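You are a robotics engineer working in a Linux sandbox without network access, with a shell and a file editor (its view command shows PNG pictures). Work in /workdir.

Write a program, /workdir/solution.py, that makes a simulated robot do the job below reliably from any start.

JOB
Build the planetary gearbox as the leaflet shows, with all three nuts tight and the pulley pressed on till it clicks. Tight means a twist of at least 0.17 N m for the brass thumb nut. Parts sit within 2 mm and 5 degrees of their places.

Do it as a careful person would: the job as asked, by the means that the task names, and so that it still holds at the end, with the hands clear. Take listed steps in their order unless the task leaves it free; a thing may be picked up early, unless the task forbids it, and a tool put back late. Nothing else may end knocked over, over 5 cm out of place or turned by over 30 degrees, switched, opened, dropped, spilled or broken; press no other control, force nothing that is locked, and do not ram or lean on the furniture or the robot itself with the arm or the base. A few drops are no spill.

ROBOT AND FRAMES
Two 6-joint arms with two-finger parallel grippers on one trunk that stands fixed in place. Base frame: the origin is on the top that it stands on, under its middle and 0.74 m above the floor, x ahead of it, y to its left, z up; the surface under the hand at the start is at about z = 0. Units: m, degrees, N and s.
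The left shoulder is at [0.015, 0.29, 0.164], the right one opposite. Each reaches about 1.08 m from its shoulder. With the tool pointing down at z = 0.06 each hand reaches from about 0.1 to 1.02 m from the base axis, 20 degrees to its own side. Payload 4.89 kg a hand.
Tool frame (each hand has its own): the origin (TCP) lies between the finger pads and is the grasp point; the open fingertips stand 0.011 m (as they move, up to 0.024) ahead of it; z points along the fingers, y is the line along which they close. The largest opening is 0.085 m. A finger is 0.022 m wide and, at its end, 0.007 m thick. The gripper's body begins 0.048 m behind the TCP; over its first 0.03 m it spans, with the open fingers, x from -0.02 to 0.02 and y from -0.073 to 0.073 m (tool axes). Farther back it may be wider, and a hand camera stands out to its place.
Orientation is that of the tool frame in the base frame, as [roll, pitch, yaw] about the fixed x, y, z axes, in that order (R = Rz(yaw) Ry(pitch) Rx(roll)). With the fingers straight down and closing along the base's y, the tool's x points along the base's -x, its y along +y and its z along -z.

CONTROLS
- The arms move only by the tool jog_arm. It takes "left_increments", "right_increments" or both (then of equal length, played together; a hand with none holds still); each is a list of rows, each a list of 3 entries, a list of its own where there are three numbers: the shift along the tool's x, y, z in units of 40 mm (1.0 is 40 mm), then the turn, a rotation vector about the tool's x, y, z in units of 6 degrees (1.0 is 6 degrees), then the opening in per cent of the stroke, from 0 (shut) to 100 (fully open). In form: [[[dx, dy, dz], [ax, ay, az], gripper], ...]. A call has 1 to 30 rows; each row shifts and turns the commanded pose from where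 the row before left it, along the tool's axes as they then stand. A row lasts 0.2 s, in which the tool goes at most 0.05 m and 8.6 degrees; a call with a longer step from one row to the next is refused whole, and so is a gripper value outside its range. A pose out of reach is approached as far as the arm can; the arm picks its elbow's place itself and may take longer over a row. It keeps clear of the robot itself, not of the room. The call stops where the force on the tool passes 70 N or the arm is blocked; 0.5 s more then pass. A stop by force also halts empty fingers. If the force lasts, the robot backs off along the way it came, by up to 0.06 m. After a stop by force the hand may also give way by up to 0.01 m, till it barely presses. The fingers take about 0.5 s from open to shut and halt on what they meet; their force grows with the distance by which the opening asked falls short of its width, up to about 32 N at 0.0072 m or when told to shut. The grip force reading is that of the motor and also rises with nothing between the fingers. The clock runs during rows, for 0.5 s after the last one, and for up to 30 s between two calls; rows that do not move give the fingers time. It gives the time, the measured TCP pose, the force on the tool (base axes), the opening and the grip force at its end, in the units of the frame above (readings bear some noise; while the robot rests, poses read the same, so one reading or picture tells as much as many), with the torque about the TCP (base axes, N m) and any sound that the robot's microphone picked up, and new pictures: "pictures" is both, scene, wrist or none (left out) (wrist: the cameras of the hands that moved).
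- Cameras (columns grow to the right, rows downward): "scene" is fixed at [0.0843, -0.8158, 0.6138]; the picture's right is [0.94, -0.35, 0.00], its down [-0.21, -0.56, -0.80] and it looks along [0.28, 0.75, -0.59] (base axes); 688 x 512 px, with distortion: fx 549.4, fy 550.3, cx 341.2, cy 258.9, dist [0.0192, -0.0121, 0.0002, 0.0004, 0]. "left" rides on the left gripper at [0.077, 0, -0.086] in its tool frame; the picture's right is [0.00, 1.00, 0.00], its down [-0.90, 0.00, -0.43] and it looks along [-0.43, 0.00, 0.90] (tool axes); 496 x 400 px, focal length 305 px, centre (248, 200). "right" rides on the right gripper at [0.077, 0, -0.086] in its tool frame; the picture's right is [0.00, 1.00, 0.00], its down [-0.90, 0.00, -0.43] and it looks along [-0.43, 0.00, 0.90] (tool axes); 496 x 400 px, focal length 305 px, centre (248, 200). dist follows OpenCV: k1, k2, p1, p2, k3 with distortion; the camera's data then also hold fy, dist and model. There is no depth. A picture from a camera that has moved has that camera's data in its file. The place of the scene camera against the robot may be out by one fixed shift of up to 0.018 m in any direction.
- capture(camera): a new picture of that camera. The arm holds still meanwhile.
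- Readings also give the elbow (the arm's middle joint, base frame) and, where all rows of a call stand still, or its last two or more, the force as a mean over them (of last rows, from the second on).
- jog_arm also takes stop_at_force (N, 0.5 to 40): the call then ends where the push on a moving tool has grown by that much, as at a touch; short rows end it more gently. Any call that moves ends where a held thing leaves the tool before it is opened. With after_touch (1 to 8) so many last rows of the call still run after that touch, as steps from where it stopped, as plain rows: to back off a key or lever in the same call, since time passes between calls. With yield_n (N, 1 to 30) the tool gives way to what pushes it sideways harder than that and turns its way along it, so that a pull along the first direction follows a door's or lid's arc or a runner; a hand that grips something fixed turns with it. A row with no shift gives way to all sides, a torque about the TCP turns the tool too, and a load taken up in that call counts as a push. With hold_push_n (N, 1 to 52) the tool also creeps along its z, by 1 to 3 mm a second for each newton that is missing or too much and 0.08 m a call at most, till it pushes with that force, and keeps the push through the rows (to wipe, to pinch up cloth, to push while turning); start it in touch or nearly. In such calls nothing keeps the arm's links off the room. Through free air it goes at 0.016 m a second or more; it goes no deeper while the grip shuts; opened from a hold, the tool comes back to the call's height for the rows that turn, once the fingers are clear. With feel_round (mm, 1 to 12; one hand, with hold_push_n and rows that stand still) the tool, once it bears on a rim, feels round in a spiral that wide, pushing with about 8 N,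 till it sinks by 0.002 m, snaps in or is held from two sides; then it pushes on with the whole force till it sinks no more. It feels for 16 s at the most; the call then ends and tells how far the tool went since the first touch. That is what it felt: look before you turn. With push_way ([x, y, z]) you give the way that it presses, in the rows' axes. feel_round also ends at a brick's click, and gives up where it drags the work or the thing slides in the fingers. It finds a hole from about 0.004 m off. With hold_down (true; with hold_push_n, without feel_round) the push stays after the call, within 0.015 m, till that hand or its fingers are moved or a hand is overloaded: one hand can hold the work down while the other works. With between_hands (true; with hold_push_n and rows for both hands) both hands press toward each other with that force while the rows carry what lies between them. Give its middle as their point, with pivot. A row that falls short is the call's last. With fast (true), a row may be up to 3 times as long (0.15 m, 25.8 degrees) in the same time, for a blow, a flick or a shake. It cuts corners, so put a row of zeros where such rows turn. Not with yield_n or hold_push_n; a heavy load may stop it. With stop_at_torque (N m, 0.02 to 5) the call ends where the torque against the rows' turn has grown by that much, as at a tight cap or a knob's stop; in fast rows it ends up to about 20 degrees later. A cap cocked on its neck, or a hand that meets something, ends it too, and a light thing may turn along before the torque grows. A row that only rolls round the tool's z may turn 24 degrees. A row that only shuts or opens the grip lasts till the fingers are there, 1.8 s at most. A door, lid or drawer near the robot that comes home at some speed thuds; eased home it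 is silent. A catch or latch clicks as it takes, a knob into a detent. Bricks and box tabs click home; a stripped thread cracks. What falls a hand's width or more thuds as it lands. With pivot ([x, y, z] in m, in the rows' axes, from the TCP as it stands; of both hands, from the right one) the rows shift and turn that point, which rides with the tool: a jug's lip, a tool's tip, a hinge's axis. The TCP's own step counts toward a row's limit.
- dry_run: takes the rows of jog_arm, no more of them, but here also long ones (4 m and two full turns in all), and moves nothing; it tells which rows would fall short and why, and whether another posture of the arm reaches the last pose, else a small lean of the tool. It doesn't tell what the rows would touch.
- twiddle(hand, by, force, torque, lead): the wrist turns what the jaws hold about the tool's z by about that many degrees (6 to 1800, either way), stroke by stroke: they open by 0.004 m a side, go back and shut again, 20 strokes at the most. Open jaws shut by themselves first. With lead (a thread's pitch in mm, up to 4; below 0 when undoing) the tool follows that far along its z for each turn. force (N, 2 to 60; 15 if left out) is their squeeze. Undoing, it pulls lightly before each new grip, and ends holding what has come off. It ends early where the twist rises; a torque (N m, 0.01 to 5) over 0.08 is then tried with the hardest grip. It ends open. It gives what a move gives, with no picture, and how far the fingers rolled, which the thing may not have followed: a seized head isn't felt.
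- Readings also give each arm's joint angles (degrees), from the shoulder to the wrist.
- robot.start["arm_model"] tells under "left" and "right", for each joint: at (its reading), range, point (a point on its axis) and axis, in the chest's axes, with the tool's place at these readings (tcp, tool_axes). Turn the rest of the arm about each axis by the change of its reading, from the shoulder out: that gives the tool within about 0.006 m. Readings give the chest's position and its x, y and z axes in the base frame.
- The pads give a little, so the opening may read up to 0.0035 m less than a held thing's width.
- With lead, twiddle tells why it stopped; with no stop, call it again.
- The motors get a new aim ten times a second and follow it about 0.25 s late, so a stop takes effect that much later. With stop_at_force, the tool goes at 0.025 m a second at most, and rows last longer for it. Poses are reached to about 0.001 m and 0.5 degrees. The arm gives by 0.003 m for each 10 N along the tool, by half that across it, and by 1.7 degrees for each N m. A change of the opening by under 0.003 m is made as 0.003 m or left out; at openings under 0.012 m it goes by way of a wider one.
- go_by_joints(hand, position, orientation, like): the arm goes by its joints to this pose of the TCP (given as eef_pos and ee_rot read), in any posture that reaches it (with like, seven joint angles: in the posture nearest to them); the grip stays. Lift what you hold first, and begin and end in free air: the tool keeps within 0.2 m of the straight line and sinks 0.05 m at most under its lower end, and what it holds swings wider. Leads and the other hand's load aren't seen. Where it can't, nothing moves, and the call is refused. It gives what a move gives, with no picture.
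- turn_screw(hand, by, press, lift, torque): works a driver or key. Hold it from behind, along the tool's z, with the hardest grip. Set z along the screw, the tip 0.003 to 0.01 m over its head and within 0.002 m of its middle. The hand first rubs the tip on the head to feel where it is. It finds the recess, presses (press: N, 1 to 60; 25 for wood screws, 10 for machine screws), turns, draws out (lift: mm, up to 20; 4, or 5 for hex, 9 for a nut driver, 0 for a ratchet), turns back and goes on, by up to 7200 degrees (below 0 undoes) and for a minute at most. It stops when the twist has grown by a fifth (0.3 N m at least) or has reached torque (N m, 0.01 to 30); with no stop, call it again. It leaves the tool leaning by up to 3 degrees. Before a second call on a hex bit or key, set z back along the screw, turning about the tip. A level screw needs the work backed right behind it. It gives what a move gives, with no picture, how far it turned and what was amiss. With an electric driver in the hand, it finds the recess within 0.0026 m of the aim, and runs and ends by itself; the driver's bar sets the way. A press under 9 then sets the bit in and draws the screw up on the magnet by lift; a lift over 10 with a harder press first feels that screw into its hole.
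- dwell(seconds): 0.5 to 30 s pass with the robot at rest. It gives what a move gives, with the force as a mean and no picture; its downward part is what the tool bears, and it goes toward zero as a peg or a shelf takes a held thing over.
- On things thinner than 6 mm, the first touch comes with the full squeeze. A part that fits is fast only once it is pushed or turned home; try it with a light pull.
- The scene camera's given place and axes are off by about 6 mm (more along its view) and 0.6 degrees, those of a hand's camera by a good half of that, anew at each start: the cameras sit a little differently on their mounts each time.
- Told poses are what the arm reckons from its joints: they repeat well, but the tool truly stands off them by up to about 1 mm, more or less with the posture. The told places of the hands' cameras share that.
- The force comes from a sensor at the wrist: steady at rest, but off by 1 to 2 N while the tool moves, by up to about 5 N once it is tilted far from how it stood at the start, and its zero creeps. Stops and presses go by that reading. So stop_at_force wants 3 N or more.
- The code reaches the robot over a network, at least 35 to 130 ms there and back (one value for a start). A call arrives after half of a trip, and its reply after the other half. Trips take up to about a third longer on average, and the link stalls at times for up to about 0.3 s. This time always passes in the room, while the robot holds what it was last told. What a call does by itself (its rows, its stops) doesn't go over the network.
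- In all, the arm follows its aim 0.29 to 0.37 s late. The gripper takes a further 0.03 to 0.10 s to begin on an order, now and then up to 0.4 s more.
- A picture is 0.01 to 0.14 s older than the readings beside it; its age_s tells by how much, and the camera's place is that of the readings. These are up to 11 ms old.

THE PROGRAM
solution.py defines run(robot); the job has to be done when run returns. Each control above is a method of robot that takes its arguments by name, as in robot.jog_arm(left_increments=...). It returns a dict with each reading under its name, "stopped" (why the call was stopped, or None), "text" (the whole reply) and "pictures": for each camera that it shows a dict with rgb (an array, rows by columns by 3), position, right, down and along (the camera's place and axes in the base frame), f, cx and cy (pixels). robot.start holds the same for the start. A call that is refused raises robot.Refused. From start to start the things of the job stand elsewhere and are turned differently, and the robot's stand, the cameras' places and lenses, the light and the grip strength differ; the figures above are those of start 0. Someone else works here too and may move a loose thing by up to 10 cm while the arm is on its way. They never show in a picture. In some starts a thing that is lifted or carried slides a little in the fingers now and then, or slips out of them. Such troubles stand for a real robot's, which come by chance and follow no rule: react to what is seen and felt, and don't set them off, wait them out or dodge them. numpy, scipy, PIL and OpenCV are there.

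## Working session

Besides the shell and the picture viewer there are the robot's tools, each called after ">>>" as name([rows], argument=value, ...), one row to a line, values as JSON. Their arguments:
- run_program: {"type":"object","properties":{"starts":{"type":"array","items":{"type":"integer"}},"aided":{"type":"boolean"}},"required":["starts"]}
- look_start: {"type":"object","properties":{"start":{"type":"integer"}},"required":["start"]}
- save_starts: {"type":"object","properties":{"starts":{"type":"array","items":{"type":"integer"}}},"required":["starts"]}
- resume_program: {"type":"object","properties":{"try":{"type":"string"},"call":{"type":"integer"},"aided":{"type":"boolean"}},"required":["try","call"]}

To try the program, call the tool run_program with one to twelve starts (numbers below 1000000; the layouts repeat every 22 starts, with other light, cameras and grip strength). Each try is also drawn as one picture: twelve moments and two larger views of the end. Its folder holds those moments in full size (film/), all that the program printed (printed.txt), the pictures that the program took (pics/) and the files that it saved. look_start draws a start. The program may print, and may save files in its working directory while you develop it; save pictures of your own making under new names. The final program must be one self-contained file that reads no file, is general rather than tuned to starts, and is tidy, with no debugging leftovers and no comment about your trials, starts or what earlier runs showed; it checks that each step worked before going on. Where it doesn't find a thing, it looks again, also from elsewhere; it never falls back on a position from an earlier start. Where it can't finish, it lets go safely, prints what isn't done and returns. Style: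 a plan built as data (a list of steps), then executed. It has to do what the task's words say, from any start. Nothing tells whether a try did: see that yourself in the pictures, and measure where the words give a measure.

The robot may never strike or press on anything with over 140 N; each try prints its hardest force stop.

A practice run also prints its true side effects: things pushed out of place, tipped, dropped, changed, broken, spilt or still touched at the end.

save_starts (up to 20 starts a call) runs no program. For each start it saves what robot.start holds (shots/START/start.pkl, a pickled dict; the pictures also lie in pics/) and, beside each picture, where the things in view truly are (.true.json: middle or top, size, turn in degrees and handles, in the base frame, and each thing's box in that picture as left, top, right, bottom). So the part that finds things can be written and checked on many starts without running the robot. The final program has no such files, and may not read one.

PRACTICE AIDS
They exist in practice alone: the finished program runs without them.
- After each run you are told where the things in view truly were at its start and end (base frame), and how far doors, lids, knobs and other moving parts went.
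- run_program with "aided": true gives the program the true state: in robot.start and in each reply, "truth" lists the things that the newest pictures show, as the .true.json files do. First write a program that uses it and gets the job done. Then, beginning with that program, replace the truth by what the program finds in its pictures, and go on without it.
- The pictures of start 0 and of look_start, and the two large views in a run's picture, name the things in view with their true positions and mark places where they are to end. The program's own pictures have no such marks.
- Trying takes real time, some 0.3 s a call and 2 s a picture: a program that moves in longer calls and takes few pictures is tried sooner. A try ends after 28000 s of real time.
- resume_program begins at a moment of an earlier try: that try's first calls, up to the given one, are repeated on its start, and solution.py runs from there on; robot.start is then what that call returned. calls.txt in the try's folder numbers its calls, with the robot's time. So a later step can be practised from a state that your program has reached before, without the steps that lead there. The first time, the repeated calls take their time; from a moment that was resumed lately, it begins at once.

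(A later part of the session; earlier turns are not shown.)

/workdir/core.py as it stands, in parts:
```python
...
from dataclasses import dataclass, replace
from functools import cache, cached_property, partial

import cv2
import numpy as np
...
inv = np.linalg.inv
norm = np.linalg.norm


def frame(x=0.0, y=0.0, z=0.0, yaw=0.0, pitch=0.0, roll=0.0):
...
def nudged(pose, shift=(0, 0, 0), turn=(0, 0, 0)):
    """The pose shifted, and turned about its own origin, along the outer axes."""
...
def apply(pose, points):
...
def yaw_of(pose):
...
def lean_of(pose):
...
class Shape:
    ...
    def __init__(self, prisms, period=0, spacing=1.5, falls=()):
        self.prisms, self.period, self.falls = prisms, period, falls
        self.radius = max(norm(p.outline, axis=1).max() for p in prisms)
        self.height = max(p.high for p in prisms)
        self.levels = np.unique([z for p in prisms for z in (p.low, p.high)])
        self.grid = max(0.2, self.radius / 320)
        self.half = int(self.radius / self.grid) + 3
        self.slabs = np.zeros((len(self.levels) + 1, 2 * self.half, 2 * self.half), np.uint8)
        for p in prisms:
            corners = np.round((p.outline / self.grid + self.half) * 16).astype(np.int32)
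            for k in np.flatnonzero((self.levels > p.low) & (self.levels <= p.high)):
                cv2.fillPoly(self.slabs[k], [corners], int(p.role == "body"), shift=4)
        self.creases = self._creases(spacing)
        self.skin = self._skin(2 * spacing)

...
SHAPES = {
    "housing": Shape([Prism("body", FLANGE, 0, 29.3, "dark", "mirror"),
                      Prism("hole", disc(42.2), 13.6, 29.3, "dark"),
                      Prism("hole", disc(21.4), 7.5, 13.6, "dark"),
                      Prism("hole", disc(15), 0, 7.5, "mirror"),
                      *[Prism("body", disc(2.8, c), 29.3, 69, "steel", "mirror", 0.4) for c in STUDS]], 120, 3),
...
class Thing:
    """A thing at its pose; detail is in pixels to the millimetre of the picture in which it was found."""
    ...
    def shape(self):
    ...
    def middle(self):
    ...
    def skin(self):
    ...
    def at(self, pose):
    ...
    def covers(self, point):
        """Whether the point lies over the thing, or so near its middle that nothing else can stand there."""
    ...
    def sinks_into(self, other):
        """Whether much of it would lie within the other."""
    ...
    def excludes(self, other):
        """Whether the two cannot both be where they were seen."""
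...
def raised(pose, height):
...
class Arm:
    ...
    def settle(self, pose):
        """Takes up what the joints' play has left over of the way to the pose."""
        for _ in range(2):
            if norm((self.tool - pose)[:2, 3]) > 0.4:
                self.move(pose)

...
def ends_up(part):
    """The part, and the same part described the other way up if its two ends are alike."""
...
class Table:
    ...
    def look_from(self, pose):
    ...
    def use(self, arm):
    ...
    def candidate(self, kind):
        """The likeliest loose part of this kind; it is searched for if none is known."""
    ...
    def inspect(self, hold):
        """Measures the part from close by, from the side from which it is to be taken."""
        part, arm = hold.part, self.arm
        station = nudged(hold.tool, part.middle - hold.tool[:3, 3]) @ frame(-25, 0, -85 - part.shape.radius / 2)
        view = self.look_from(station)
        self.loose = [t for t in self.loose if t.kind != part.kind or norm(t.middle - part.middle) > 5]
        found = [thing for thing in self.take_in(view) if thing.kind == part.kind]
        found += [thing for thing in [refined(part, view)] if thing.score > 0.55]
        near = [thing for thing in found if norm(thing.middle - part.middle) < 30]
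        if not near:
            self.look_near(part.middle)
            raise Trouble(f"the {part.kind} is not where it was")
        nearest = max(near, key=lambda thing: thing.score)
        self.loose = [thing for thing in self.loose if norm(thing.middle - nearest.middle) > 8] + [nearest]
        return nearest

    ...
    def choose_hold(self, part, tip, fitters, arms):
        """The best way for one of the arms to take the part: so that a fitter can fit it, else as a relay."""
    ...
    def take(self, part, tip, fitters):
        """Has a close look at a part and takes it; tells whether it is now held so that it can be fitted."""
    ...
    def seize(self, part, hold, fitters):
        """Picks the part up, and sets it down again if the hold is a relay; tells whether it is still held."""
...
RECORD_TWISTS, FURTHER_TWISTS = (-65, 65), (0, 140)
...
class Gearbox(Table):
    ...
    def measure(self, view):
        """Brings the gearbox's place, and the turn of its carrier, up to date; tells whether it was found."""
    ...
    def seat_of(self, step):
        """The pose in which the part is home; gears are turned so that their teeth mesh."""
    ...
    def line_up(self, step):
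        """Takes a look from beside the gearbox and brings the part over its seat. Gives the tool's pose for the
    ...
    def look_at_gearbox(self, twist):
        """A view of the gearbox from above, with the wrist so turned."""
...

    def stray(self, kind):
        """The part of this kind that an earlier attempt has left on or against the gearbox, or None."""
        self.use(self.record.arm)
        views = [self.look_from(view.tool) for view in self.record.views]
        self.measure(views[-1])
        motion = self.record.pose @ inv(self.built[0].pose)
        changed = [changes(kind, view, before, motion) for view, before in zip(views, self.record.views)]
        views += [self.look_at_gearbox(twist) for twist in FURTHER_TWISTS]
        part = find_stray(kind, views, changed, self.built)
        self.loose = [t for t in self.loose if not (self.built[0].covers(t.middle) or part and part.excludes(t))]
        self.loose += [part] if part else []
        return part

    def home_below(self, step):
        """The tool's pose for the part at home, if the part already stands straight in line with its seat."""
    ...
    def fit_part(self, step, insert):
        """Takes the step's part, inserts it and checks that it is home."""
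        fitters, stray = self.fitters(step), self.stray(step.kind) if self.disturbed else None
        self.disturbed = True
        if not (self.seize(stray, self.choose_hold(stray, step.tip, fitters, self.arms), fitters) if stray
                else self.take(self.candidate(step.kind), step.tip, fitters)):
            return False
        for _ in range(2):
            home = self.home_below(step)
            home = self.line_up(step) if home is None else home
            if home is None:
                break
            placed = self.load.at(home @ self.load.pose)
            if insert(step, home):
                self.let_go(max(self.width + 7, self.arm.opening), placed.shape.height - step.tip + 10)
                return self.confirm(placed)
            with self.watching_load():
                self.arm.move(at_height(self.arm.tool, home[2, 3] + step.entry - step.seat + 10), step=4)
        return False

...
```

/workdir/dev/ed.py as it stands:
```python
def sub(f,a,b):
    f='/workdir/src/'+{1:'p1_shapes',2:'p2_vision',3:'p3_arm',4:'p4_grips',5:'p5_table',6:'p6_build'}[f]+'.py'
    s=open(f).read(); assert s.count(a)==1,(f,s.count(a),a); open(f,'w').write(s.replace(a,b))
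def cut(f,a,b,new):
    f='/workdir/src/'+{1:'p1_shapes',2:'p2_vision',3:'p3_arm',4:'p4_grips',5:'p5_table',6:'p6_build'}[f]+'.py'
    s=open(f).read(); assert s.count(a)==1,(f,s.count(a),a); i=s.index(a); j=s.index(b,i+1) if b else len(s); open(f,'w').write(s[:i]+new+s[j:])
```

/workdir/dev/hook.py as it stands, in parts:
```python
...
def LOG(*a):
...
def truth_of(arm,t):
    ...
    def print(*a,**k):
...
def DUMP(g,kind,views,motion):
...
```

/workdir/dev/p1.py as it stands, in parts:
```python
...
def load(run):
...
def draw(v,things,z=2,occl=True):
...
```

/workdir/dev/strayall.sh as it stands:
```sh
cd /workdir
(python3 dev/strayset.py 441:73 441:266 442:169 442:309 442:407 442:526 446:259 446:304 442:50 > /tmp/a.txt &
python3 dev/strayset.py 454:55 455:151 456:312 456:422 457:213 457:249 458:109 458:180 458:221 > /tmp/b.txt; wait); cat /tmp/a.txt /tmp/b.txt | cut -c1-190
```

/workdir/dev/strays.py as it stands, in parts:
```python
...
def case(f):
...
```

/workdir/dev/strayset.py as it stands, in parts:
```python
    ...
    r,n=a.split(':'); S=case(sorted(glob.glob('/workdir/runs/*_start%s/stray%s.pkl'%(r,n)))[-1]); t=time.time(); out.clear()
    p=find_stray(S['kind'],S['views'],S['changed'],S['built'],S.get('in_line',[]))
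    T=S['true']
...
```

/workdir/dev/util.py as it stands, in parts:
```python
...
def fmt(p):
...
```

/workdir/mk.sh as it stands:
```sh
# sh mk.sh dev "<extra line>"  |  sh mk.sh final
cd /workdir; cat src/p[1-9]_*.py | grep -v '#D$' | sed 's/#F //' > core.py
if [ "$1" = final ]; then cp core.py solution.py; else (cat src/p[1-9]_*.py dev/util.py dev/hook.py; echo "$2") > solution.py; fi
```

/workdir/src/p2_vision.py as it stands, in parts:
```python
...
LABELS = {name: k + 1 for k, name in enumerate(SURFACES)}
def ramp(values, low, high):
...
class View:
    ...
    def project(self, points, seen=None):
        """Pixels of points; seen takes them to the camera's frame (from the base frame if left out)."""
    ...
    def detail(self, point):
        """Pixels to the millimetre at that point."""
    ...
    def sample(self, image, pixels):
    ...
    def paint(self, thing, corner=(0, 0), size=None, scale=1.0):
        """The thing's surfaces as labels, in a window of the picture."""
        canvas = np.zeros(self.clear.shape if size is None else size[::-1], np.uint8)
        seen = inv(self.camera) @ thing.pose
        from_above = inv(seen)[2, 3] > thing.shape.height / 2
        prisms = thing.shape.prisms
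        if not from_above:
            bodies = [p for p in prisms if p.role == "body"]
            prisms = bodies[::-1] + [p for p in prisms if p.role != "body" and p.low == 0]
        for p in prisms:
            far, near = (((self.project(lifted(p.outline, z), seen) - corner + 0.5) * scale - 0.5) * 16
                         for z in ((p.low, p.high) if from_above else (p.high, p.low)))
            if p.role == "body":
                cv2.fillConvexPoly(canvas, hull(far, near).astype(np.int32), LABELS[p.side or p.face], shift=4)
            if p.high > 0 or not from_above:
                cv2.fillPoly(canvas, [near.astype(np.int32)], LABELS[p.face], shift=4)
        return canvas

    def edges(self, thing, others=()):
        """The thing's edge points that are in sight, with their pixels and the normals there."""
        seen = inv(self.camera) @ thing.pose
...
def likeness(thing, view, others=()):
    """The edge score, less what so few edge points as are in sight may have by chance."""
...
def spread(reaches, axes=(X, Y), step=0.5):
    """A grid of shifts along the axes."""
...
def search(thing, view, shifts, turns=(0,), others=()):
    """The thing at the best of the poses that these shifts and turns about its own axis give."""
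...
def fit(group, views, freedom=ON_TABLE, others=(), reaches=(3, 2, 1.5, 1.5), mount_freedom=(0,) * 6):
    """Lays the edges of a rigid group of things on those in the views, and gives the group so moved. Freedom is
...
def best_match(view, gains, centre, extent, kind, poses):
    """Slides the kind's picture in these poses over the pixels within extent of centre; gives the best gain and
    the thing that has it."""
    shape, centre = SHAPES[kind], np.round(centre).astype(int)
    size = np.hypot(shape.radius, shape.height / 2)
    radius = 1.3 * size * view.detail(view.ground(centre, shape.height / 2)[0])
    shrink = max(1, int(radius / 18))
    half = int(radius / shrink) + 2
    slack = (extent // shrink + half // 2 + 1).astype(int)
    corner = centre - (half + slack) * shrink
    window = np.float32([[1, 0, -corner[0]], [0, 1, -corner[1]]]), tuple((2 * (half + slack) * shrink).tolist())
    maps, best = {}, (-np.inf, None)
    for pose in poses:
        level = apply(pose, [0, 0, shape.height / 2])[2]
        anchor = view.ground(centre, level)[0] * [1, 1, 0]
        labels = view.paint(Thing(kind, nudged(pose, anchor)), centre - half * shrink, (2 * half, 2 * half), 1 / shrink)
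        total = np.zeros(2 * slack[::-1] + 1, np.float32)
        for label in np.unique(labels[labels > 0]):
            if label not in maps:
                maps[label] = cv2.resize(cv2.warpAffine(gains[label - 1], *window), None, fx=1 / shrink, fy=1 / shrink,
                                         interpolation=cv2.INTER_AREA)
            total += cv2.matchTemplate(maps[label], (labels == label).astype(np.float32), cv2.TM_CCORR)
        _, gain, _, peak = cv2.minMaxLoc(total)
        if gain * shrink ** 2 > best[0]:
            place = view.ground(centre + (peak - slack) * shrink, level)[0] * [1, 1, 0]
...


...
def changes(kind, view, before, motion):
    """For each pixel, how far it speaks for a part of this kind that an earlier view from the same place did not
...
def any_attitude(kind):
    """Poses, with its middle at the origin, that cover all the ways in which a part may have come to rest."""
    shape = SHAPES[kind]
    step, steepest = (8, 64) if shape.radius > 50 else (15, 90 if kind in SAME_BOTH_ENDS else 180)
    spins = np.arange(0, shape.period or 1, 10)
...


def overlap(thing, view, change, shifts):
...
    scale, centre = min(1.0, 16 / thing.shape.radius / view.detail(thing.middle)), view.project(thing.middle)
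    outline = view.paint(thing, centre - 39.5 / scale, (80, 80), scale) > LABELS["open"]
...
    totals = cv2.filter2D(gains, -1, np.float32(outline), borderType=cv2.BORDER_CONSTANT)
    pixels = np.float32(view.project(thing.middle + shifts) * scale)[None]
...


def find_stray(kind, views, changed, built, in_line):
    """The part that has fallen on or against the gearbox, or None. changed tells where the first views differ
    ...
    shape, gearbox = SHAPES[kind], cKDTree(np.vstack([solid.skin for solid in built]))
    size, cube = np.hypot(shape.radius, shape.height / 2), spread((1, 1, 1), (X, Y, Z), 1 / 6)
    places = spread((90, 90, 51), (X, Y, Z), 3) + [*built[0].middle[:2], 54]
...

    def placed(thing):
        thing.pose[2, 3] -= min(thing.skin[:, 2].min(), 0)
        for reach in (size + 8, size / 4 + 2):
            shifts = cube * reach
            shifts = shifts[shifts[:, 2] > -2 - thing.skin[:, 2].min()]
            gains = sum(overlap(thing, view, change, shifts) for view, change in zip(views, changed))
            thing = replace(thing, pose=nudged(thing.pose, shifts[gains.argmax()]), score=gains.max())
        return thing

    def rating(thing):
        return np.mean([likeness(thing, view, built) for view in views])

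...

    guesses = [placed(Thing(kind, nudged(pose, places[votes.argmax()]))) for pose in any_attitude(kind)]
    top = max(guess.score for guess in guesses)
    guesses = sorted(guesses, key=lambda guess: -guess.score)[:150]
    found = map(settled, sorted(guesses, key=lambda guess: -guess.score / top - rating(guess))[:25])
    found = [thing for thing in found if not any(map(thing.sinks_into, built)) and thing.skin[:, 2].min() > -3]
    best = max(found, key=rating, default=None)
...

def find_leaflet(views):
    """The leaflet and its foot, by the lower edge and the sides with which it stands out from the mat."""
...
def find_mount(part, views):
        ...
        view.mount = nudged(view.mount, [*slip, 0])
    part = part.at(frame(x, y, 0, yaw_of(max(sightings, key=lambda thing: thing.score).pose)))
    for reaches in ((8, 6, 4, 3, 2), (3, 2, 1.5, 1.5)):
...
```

View /workdir/v/sv.png

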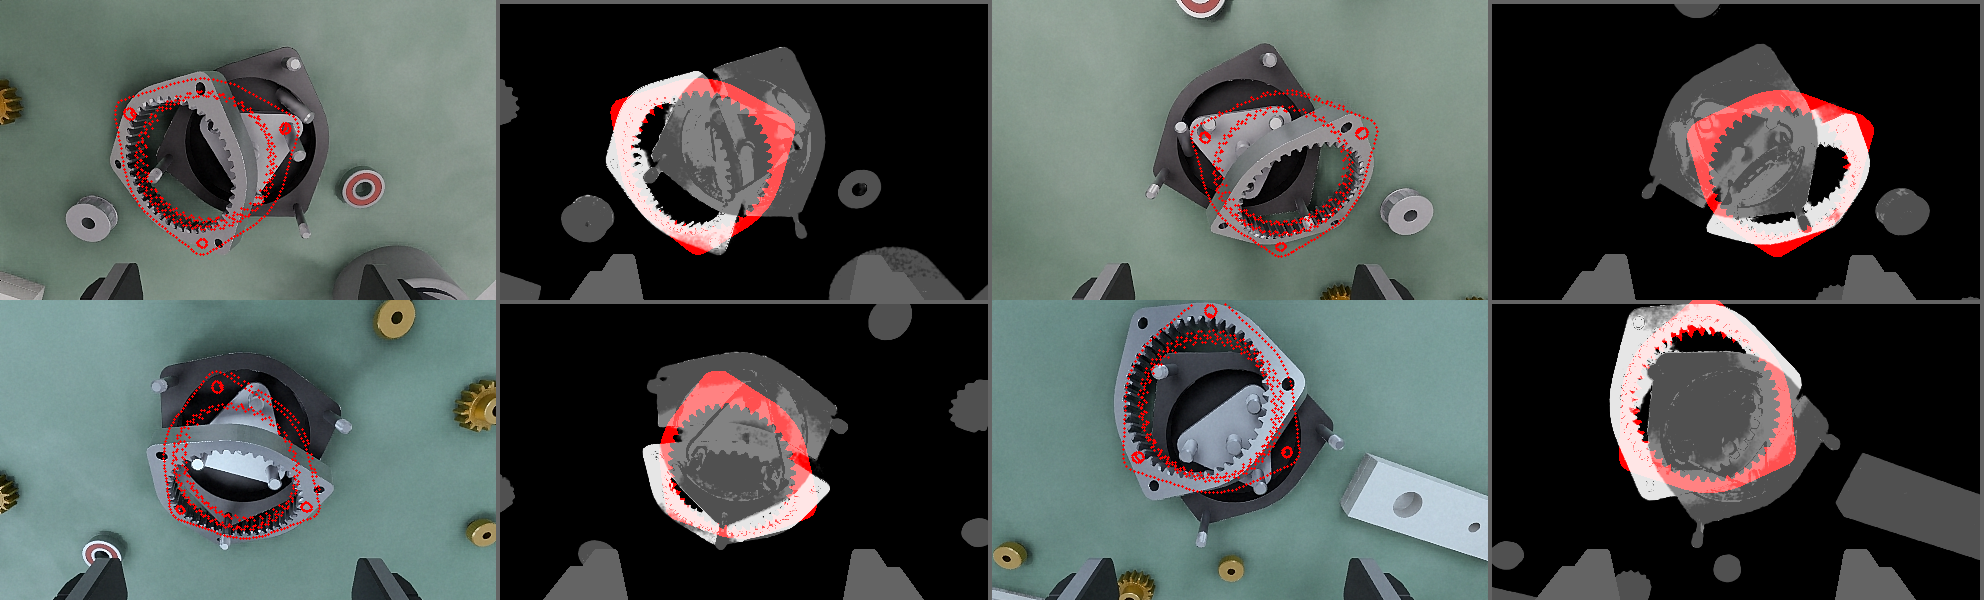

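```bash
cd /workdir && cat > /tmp/e.py <<'E'
from ed import *
sub(2,'''            if p.high > 0 or not from_above:
                cv2.fillPoly(canvas, [near.astype(np.int32)], LABELS[p.face], shift=4)
''','''            if p.high > 0 or not from_above:
                cv2.fillPoly(canvas, [near.astype(np.int32)], LABELS[p.face], shift=4)
            if p.face == "open":
                through = cv2.fillPoly(np.zeros_like(canvas), [far.astype(np.int32)], 1, shift=4)
                canvas[(canvas == LABELS["open"]) & (through == 0)] = LABELS["mirror"]
''')
E
PYTHONPATH=dev python3 /tmp/e.py && sh mk.sh dev "" && (python3 dev/strayset.py 442:169 455:151 457:213 > /tmp/a.txt & python3 dev/strayset.py 458:109 458:180 458:221 > /tmp/b.txt; wait); cat /tmp/a.txt /tmp/b.txt | cut -c1-190; ls dev
```

```text
442:169 ring gear 48s TRUE ([270.0, -2.0, 39.0], 32) -> FOUND stray ('(276.20 1.08 32.30 | r23.0 p-22.4 y-91.5)', ([273.5,   3.6,  38.3]), 32, (0.68))
455:151 ring gear 55s TRUE ([207.0, -42.0, 38.0], 29) -> FOUND stray ('(208.44 -46.61 29.66 | r12.2 p-26.4 y177.6)', ([211.5, -45.2,  35.8]), 29, (0.63))
457:213 sun gear 31s TRUE ([248.0, 38.0, 69.0], 23) -> FOUND stray ('(252.34 51.37 40.00 | r25.4 p6.1 y-31.8)', ([248.1,  39.1,  66.5]), 26, (0.33))
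458:109 ring gear 47s TRUE ([294.0, -41.0, 36.0], 28) -> none stray ('(291.77 -34.58 31.07 | r21.7 p-24.8 y19.0)', ([290. , -37.9,  37. ]), 32, (0.28))
458:180 ring gear 54s TRUE ([297.0, -44.0, 35.0], 26) -> none stray ('(293.63 -35.05 29.57 | r12.9 p-16.8 y18.4)', ([292.2, -37.2,  36.1]), 21, (0.23))
458:221 ring gear 38s TRUE ([300.0, -47.0, 35.0], 26) -> FOUND stray ('(296.11 -43.65 28.37 | r18.9 p-20.0 y27.0)', ([295.1, -46.7,  34.6]), 27, (0.51))
ba1.py
base.py
c1.py
d1.py
e1.py
e2.py
e3.py
e4.py
ed.py
g2.py
geo.py
h1.py
heldset.py
hook.py
ins.py
lay.py
layouts.pkl
over.py
p1.py
p2.py
p3.py
p4.py
p5.py
p6.py
r1.py
r2.py
r3.py
reh.py
sc.py
strayall.sh
strays.py
strayset.py
sum.sh
sv.py
t1.py
t2.py
t3.py
teeth.py
util.py
x1.pkl
x1.py
```

```bash
cd /workdir && cat > /tmp/e.py <<'E'
from ed import *
sub(2,'''    def placed(thing):
        thing.pose[2, 3] -= min(thing.skin[:, 2].min(), 0)
        for reach in (size + 8, size / 4 + 2):
            shifts = cube * reach
            shifts = shifts[shifts[:, 2] > -2 - thing.skin[:, 2].min()]
            gains = sum(overlap(thing, view, change, shifts) for view, change in zip(views, changed))
            thing = replace(thing, pose=nudged(thing.pose, shifts[gains.argmax()]), score=gains.max())
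        return thing
''','''    def placed(pose, reach):
        thing = Thing(kind, nudged(pose, -min(apply(pose, shape.skin)[:, 2].min(), 0) * Z))
        shifts = reach * cube[reach * cube[:, 2] > -2 - thing.skin[:, 2].min()]
        gains = sum(overlap(thing, view, change, shifts) for view, change in zip(views, changed))
        return Thing(kind, nudged(thing.pose, shifts[gains.argmax()]), gains.max())

    def outlined(thing):
        for turn in (4, 2, 2):
            thing = max((placed(nudged(thing.pose, turn=turn * axis), 6) for axis in (0 * X, X, Y, Z, -X, -Y, -Z)),
                        key=lambda thing: thing.score)
        return thing
''')
sub(2,'''    guesses = [placed(Thing(kind, nudged(pose, places[votes.argmax()]))) for pose in any_attitude(kind)]
    top = max(guess.score for guess in guesses)
    guesses = sorted(guesses, key=lambda guess: -guess.score)[:150]
    found = map(settled, sorted(guesses, key=lambda guess: -guess.score / top - rating(guess))[:25])
''','''    guesses = [placed(placed(nudged(pose, places[votes.argmax()]), size + 8).pose, size / 4 + 2)
               for pose in any_attitude(kind)]
    guesses = sorted(guesses, key=lambda guess: -guess.score)[:150]
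    guesses += [outlined(guess) for guess in guesses[:15]]
    top = max(guess.score for guess in guesses)
    found = map(settled, sorted(guesses, key=lambda guess: -guess.score / top - rating(guess))[:25])
''')
E
PYTHONPATH=dev python3 /tmp/e.py && sh mk.sh dev "" && sh dev/strayall.sh
```

```text
441:73 carrier 28s TRUE ([308.0, 9.0, 33.0], 43) -> FOUND stray ('(319.90 -3.31 19.95 | r24.9 p-36.0 y-102.1)', ([313.6,   9.5,  35.4]), 43, (0.68))
441:266 planet gear 26s TRUE ([291.0, 28.0, 49.0], 66) -> FOUND stray ('(280.30 29.68 44.89 | r67.0 p-15.5 y90.2)', ([290.4,  28.6,  49. ]), 68, (0.53))
442:169 ring gear 47s TRUE ([270.0, -2.0, 39.0], 32) -> FOUND stray ('(276.20 1.08 32.30 | r23.0 p-22.4 y-91.5)', ([273.5,   3.6,  38.3]), 32, (0.68))
442:309 cover 56s TRUE ([328.0, 11.0, 49.0], 68) -> FOUND stray ('(317.21 0.56 46.41 | r67.7 p-3.4 y152.6)', ([323.4,  11.9,  51.7]), 68, (0.58))
442:407 thumb nut 24s TRUE ([257.0, -35.0, 73.0], 90) -> FOUND stray ('(263.15 -34.57 71.99 | r87.9 p-3.2 y-80.2)', ([256.3, -35.7,  72.2]), 88, (0.59))
442:526 small bearing 26s TRUE ([303.0, -33.0, 85.0], 85) -> FOUND stray ('(298.93 -31.70 83.29 | r84.3 p1.5 y63.9)', ([303.4, -33.9,  83.8]), 84, (0.66))
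446:259 cover 78s TRUE ([372.0, -21.0, 49.0], 59) -> FOUND stray ('(360.84 -11.70 43.58 | r58.6 p8.2 y69.4)', ([372.4, -14.9,  50.8]), 59, (0.59))
446:304 thumb nut 31s TRUE ([272.0, 12.0, 75.0], 0) -> FOUND stray ('(271.13 12.58 67.74 | r-2.9 p3.3 y-86.4)', ([271.5,  12.2,  74.7]), 4, (0.69))
442:50 large bearing 10s TRUE None -> none stray ('(212.03 78.08 5.05 | r18.9 p-7.2 y-48.6)', ([210.1,  77.3,  10.7]), 20, (0.4))
454:55 carrier 28s TRUE ([285.0, 65.0, 22.0], 0) -> FOUND stray ('(292.26 65.38 3.12 | r-0.1 p1.1 y154.3)', ([291.9,  65.5,  24.1]), 1, (0.69))
455:151 ring gear 42s TRUE ([207.0, -42.0, 38.0], 29) -> FOUND stray ('(208.44 -46.61 29.66 | r12.2 p-26.4 y177.6)', ([211.5, -45.2,  35.8]), 29, (0.63))
456:312 cover 55s TRUE ([422.0, 85.0, 50.0], 61) -> FOUND stray ('(409.96 77.60 43.81 | r59.8 p15.9 y134.3)', ([417.3,  87.4,  50.6]), 61, (0.61))
456:422 small bearing 21s TRUE ([408.0, 32.0, 85.0], 96) -> FOUND stray ('(403.44 32.97 85.92 | r-82.8 p-8.9 y71.6)', ([408.2,  31.5,  85.3]), 97, (0.57))
457:213 sun gear 48s TRUE ([248.0, 38.0, 69.0], 23) -> FOUND stray ('(251.21 48.60 41.70 | r22.0 p1.3 y-20.0)', ([248. ,  38. ,  69.1]), 22, (0.48))
457:249 cover 83s TRUE ([289.0, 81.0, 56.0], 60) -> FOUND stray ('(281.79 75.03 43.76 | r58.6 p-16.6 y150.2)', ([289.5,  84.4,  50.8]), 60, (0.57))
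458:109 ring gear 65s TRUE ([294.0, -41.0, 36.0], 28) -> none stray ('(291.77 -34.58 31.07 | r21.7 p-24.8 y19.0)', ([290. , -37.9,  37. ]), 32, (0.28))
458:180 ring gear 58s TRUE ([297.0, -44.0, 35.0], 26) -> none stray ('(293.63 -35.05 29.57 | r12.9 p-16.8 y18.4)', ([292.2, -37.2,  36.1]), 21, (0.23))
458:221 ring gear 61s TRUE ([300.0, -47.0, 35.0], 26) -> FOUND stray ('(295.34 -43.97 26.85 | r17.3 p-20.1 y27.4)', ([294.3, -46.9,  33.1]), 26, (0.63))
```

```bash
cd /workdir && cat > /tmp/x3.py <<'E'
import sys,glob; sys.path.insert(0,'/workdir/dev')
from strays import *
S=case('/workdir/runs/028_start458/stray109.pkl'); views,built=S['views'],S['built']
def rating(t): return np.mean([likeness(t,v,built) for v in views])
g=Thing('ring gear',frame(291.77,-34.58,31.07,19,-24.8,21.7))
rng=np.random.default_rng(0); R=[]
for i in range(30):
    t=g.at(nudged(g.pose,rng.normal(0,3,3),rng.normal(0,4,3)))
    for reaches in ((12,9,6,4,3,2),(3,2,1.5)):
        t,=fit([t],views,(4,4,4,10,10,10),built,reaches)
        t=search(t,views[0],np.zeros((1,3)),np.arange(-15,15,1.5),built)
    R.append((rating(t),t))
R.sort(key=lambda r:-r[0]); print([round(r[0],2) for r in R]); b=R[0][1]; print(fmt(b.pose),[b.sinks_into(o) for o in built],b.skin[:,2].min())
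for t in(g,b): print([overlap(t,v,c,np.zeros((1,3))) for v,c in zip(views,S['changed'])])
cv2.imwrite('/workdir/v/sv.png',np.vstack([np.hstack([draw(v,[t],1)[:300,60:440] for v in views]) for t in(g,b)]))
E
python3 /tmp/x3.py
```

```text
[np.float64(0.63), np.float64(0.63), np.float64(0.63), np.float64(0.63), np.float64(0.63), np.float64(0.63), np.float64(0.63), np.float64(0.39), np.float64(0.38), np.float64(0.35), np.float64(0.34), np.float64(0.34), np.float64(0.34), np.float64(0.3), np.float64(0.29), np.float64(0.28), np.float64(0.24), np.float64(0.24), np.float64(0.24), np.float64(0.21), np.float64(0.21), np.float64(0.2), np.float64(0.2), np.float64(0.17), np.float64(0.17), np.float64(0.16), np.float64(0.16), np.float64(0.15), np.float64(0.15), np.float64(0.15)]
(290.65 -37.80 28.72 | r16.5 p-22.5 y22.6) [np.False_, np.False_, np.False_, np.False_, np.False_, np.False_] -0.11953507233045713
[array([6774.92216234]), array([18085.16223638])]
[array([6717.71064707]), array([13719.85115164])]
```

View /workdir/v/sv.png

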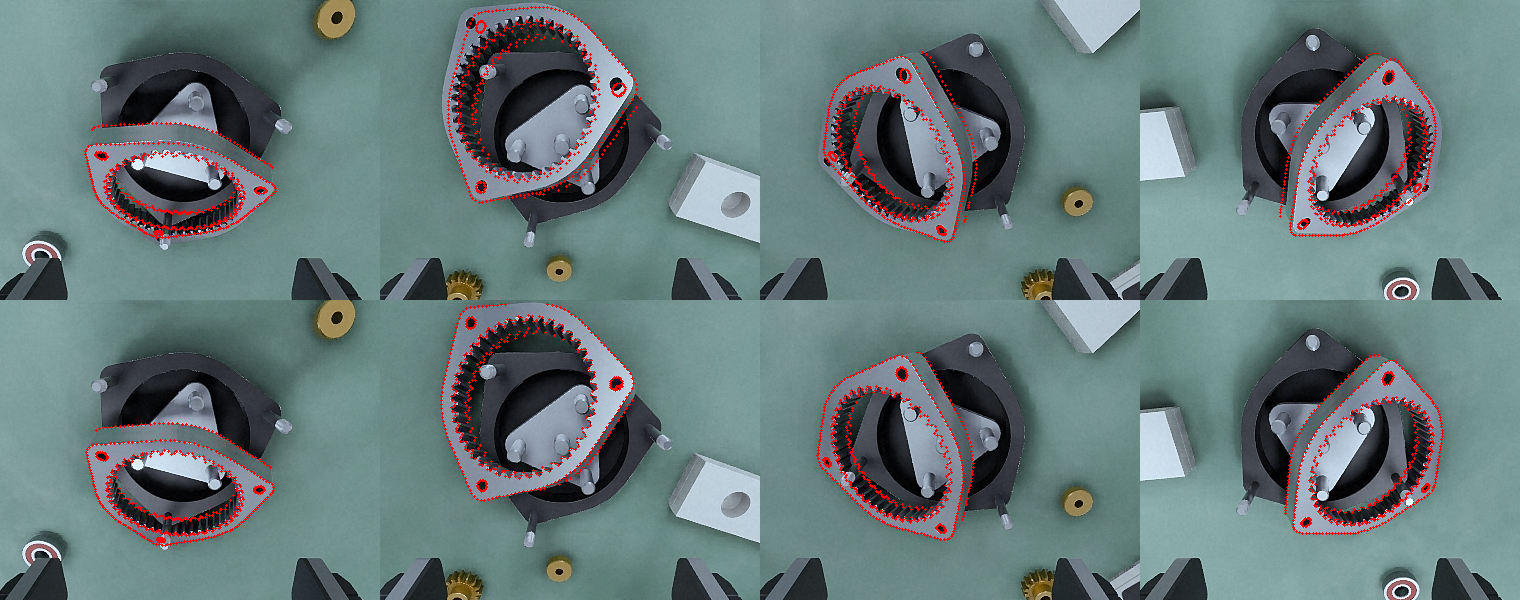

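```bash
cd /workdir && cat > /tmp/e.py <<'E'
from ed import *
cut(2,'def overlap(','def find_stray','''def overlap(thing, view, change, shifts):
    """For each shift of the thing, how many changed pixels of the view it covers."""
    scale = min(1.0, 24 / thing.shape.size / view.detail(thing.middle))
    outline = view.paint(thing, view.project(thing.middle) + 0.5 - 32.5 / scale, (65, 65), scale) > LABELS["open"]
    gains = cv2.resize(change, None, fx=scale, fy=scale, interpolation=cv2.INTER_AREA)
    totals = cv2.filter2D(gains, -1, np.float32(outline), borderType=cv2.BORDER_CONSTANT)
    pixels = np.float32((view.project(thing.middle + shifts) + 0.5) * scale - 0.5)[None]
    return cv2.remap(totals, pixels, None, cv2.INTER_LINEAR)[0] / scale ** 2


''')
sub(1,'''        self.levels = np.unique(''','''        self.size = np.hypot(self.radius, self.height / 2)
        self.levels = np.unique(''')
sub(2,'''    size = np.hypot(shape.radius, shape.height / 2)
    radius = 1.3 * size *''','''    radius = 1.3 * shape.size *''')
sub(2,'''    size, cube = np.hypot(shape.radius, shape.height / 2), spread''','''    size, cube = shape.size, spread''')
cut(2,'    def outlined(thing)','    def rating(thing)','')
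sub(2,'''    guesses += [outlined(guess) for guess in guesses[:15]]
    top = max(guess.score for guess in guesses)
''','''    top = guesses[0].score
''')
E
PYTHONPATH=dev python3 /tmp/e.py && sh mk.sh dev "" && sh dev/strayall.sh
```

```text
441:73 carrier 37s TRUE ([308.0, 9.0, 33.0], 43) -> FOUND stray ('(319.90 -3.31 19.95 | r24.9 p-36.0 y-102.1)', ([313.6,   9.5,  35.4]), 43, (0.68))
441:266 planet gear 41s TRUE ([291.0, 28.0, 49.0], 66) -> FOUND stray ('(280.28 29.68 44.93 | r67.1 p-15.5 y90.2)', ([290.4,  28.6,  49.1]), 68, (0.53))
442:169 ring gear 50s TRUE ([270.0, -2.0, 39.0], 32) -> FOUND stray ('(276.20 1.08 32.30 | r23.0 p-22.4 y-91.5)', ([273.5,   3.6,  38.3]), 32, (0.68))
442:309 cover 71s TRUE ([328.0, 11.0, 49.0], 68) -> none stray ('(316.07 -1.96 52.07 | r62.3 p-3.9 y152.2)', ([322.2,   8.8,  58.6]), 62, (0.23))
442:407 thumb nut 20s TRUE ([257.0, -35.0, 73.0], 90) -> FOUND stray ('(263.15 -34.55 72.02 | r87.9 p-3.2 y-80.2)', ([256.3, -35.7,  72.3]), 88, (0.59))
442:526 small bearing 24s TRUE ([303.0, -33.0, 85.0], 85) -> FOUND stray ('(307.87 -36.06 84.28 | r-84.4 p-2.8 y-116.2)', ([303.4, -33.9,  83.8]), 96, (0.66))
446:259 cover 72s TRUE ([372.0, -21.0, 49.0], 59) -> FOUND stray ('(360.68 -11.36 44.15 | r-30.4 p-53.8 y-160.2)', ([372.3, -14.7,  51.3]), 59, (0.59))
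446:304 thumb nut 18s TRUE ([272.0, 12.0, 75.0], 0) -> FOUND stray ('(272.22 13.54 66.92 | r4.6 p5.0 y-59.9)', ([272. ,  12.7,  73.9]), 7, (0.67))
442:50 large bearing 8s TRUE None -> none stray ('(208.93 78.69 0.41 | r7.7 p1.6 y4.9)', ([209.2,  77.9,   6.4]), 8, (0.51))
454:55 carrier 36s TRUE ([285.0, 65.0, 22.0], 0) -> FOUND stray ('(292.26 65.38 3.13 | r-0.1 p1.1 y154.3)', ([291.9,  65.5,  24.1]), 1, (0.69))
455:151 ring gear 52s TRUE ([207.0, -42.0, 38.0], 29) -> FOUND stray ('(208.42 -46.61 29.66 | r12.2 p-26.5 y177.7)', ([211.5, -45.3,  35.8]), 29, (0.63))
456:312 cover 58s TRUE ([422.0, 85.0, 50.0], 61) -> FOUND stray ('(409.98 77.61 43.79 | r-20.2 p-58.9 y-103.4)', ([417.3,  87.4,  50.6]), 61, (0.61))
456:422 small bearing 24s TRUE ([408.0, 32.0, 85.0], 96) -> FOUND stray ('(403.42 32.95 85.95 | r-82.8 p-8.8 y71.8)', ([408.2,  31.5,  85.3]), 97, (0.57))
457:213 sun gear 32s TRUE ([248.0, 38.0, 69.0], 23) -> FOUND stray ('(252.34 51.37 40.00 | r25.4 p6.1 y-31.8)', ([248.1,  39.1,  66.5]), 26, (0.33))
457:249 cover 79s TRUE ([289.0, 81.0, 56.0], 60) -> FOUND stray ('(281.78 75.03 43.72 | r58.6 p-16.6 y150.2)', ([289.5,  84.4,  50.7]), 60, (0.57))
458:109 ring gear 62s TRUE ([294.0, -41.0, 36.0], 28) -> FOUND stray ('(290.66 -37.79 28.71 | r16.5 p-22.5 y22.6)', ([289. , -40.6,  34.9]), 28, (0.63))
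458:180 ring gear 60s TRUE ([297.0, -44.0, 35.0], 26) -> FOUND stray ('(293.06 -40.61 27.42 | r17.2 p-20.5 y24.8)', ([291.8, -43.5,  33.7]), 26, (0.63))
458:221 ring gear 52s TRUE ([300.0, -47.0, 35.0], 26) -> FOUND stray ('(295.34 -43.98 26.84 | r17.3 p-20.1 y27.4)', ([294.3, -46.9,  33.1]), 26, (0.63))
```

```bash
cd /workdir && cat > /tmp/e.py <<'E'
from ed import *
sub(2,'(8, 64) if shape.radius > 50','(8, 72) if shape.radius > 50')
cut(2,'def find_stray(','def find_leaflet','''def find_stray(kind, views, changed, built):
    """The part that has fallen on or against the gearbox, or None; changed is what the first views show anew."""
    shape, gearbox = SHAPES[kind], cKDTree(np.vstack([solid.skin for solid in built]))
    cube, places = spread((1, 1, 1), (X, Y, Z), 1 / 6), spread((90, 90, 51), (X, Y, Z), 3) + [*built[0].middle[:2], 54]
    votes = np.min([view.sample(cv2.GaussianBlur(ramp(change, 0, 0.6), (0, 0), 0.6 * shape.size * view.detail(places[0])),
                                view.project(places)) for view, change in zip(views, changed)], axis=0)
    LOG("stray votes", votes.max().round(2), places[votes.argmax()].round())  #D
    if votes.max() < 0.04:
        return None

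    def placed(pose):
        for reach in (shape.size + 8, shape.size / 4 + 2):
            thing = Thing(kind, nudged(pose, -min(apply(pose, shape.skin)[:, 2].min(), 0) * Z))
            shifts = reach * cube[reach * cube[:, 2] > -2 - thing.skin[:, 2].min()]
            gains = sum(overlap(thing, view, change, shifts) for view, change in zip(views, changed))
            pose = nudged(thing.pose, shifts[gains.argmax()])
        return Thing(kind, pose, gains.max())

    def settled(thing):
        for reaches in ((6, 4, 3, 2), (3, 2, 1.5)):
            thing, = fit([thing], views, (4, 4, 4, 10, 10, 10), built, reaches)
            thing = search(thing, views[0], np.zeros((1, 3)), np.arange(-15, 15, 1.5) if shape.period else (0,), built)
        possible = thing.skin[:, 2].min() > -3 and not any(map(thing.sinks_into, built))
        return replace(thing, score=possible * rating(thing))

    def rating(thing):
        return np.mean([likeness(thing, view, built) for view in views])

    guesses = sorted((placed(nudged(pose, places[votes.argmax()])) for pose in any_attitude(kind)), key=score_of)
    guesses = sorted(guesses[-150:], key=lambda guess: guess.score / max(guesses[-1].score, 1) + rating(guess))
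    best = max(map(settled, guesses[-25:]), key=score_of)
    for turn in (6, 3):
        tilted = (best.at(nudged(best.pose, turn=turn * axis)) for axis in (X, Y, Z, -X, -Y, -Z))
        best = max(best, *map(settled, tilted), key=score_of)
    LOG("stray", fmt(best.pose), best.middle.round(1), round(lean_of(best.pose)), round(best.score, 2))  #D
    return best if best.score > 0.33 and gearbox.query(best.skin)[0].min() < 7 else None


''')
sub(2,'view.detail(places[0])),','view.detail(centre)),')
sub(2,'''    cube, places = spread((1, 1, 1), (X, Y, Z), 1 / 6), spread((90, 90, 51), (X, Y, Z), 3) + [*built[0].middle[:2], 54]
''','''    centre, cube = built[0].middle, spread((1, 1, 1), (X, Y, Z), 1 / 6)
    places = spread((90, 90, 51), (X, Y, Z), 3) + [*centre[:2], 54]
''')
sub(1,'''norm = np.linalg.norm
''','''norm = np.linalg.norm
score_of = attrgetter("score")
''')
sub(1,'''from functools import cache, cached_property, partial
''','''from functools import cache, cached_property, partial
from operator import attrgetter
''')
sub(2,'key=lambda thing: thing.score).pose','key=score_of).pose')
sub(5,'max(near, key=lambda thing: thing.score)','max(near, key=score_of)')
cut(6,'    def stray(self, kind)','        for _ in range(2):','''    def stray(self, step):
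        """The step's part, if an earlier attempt has left it on or against the gearbox, else None."""
        self.use(self.record.arm)
        views = [self.look_from(view.tool) for view in self.record.views]
        self.measure(views[-1])
        motion = self.record.pose @ inv(self.built[0].pose)
        changed = [changes(step.kind, view, before, motion) for view, before in zip(views, self.record.views)]
        views += [self.look_at_gearbox(twist) for twist in FURTHER_TWISTS]
        DUMP(self, step.kind, views, motion)  #D
        part = find_stray(step.kind, views, changed, self.built)
        LOG("  truly", part and truth_of(self.arm, part))  #D
        self.loose = [t for t in self.loose if not (self.built[0].covers(t.middle) or part and part.excludes(t))]
        if part:
            part = ends_up(part)[0]
            if self.has_entered(part, step):
                foot = part.middle[2] - part.shape.height / 2
                part.pose = frame(*self.seat_of(step)[:2, 3], max(foot, step.seat), yaw_of(part.pose))
            self.loose.append(part)
        return part

    def has_entered(self, part, step):
        """Whether the part stands in line with its seat, and no higher than where it first meets the gearbox."""
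        aside, foot = norm(part.middle[:2] - self.seat_of(step)[:2, 3]), part.middle[2] - part.shape.height / 2
        return lean_of(part.pose) < min(10, 150 / part.shape.size) and aside < 2 and foot < step.entry + 1.5

    def fit_part(self, step, insert):
        """Takes the step's part, inserts it and checks that it is home."""
        fitters, stray = self.fitters(step), self.stray(step) if self.disturbed else None
        self.disturbed = True
        if not (self.seize(stray, self.choose_hold(stray, step.tip, fitters, self.arms), fitters) if stray
                else self.take(self.candidate(step.kind), step.tip, fitters)):
            self.disturbed = False
            return False
''')
sub(6,'''            home = self.home_below(step)
            home = self.line_up(step) if home is None else home
''','''            held = self.load.at(self.arm.tool @ self.load.pose)
            entered = self.has_entered(held, step)
            home = raised(self.arm.tool, step.seat - held.pose[2, 3]) if entered else self.line_up(step)
''')
E
PYTHONPATH=dev python3 /tmp/e.py && sh mk.sh dev "" && sed -i "s/,S.get('in_line',\[\]))/)/" dev/strayset.py && sh dev/strayall.sh
```

```text
Still running in the background as job /tmp/bash_jobs.1000/7cef8e0e4d59 (pid 9236).
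```

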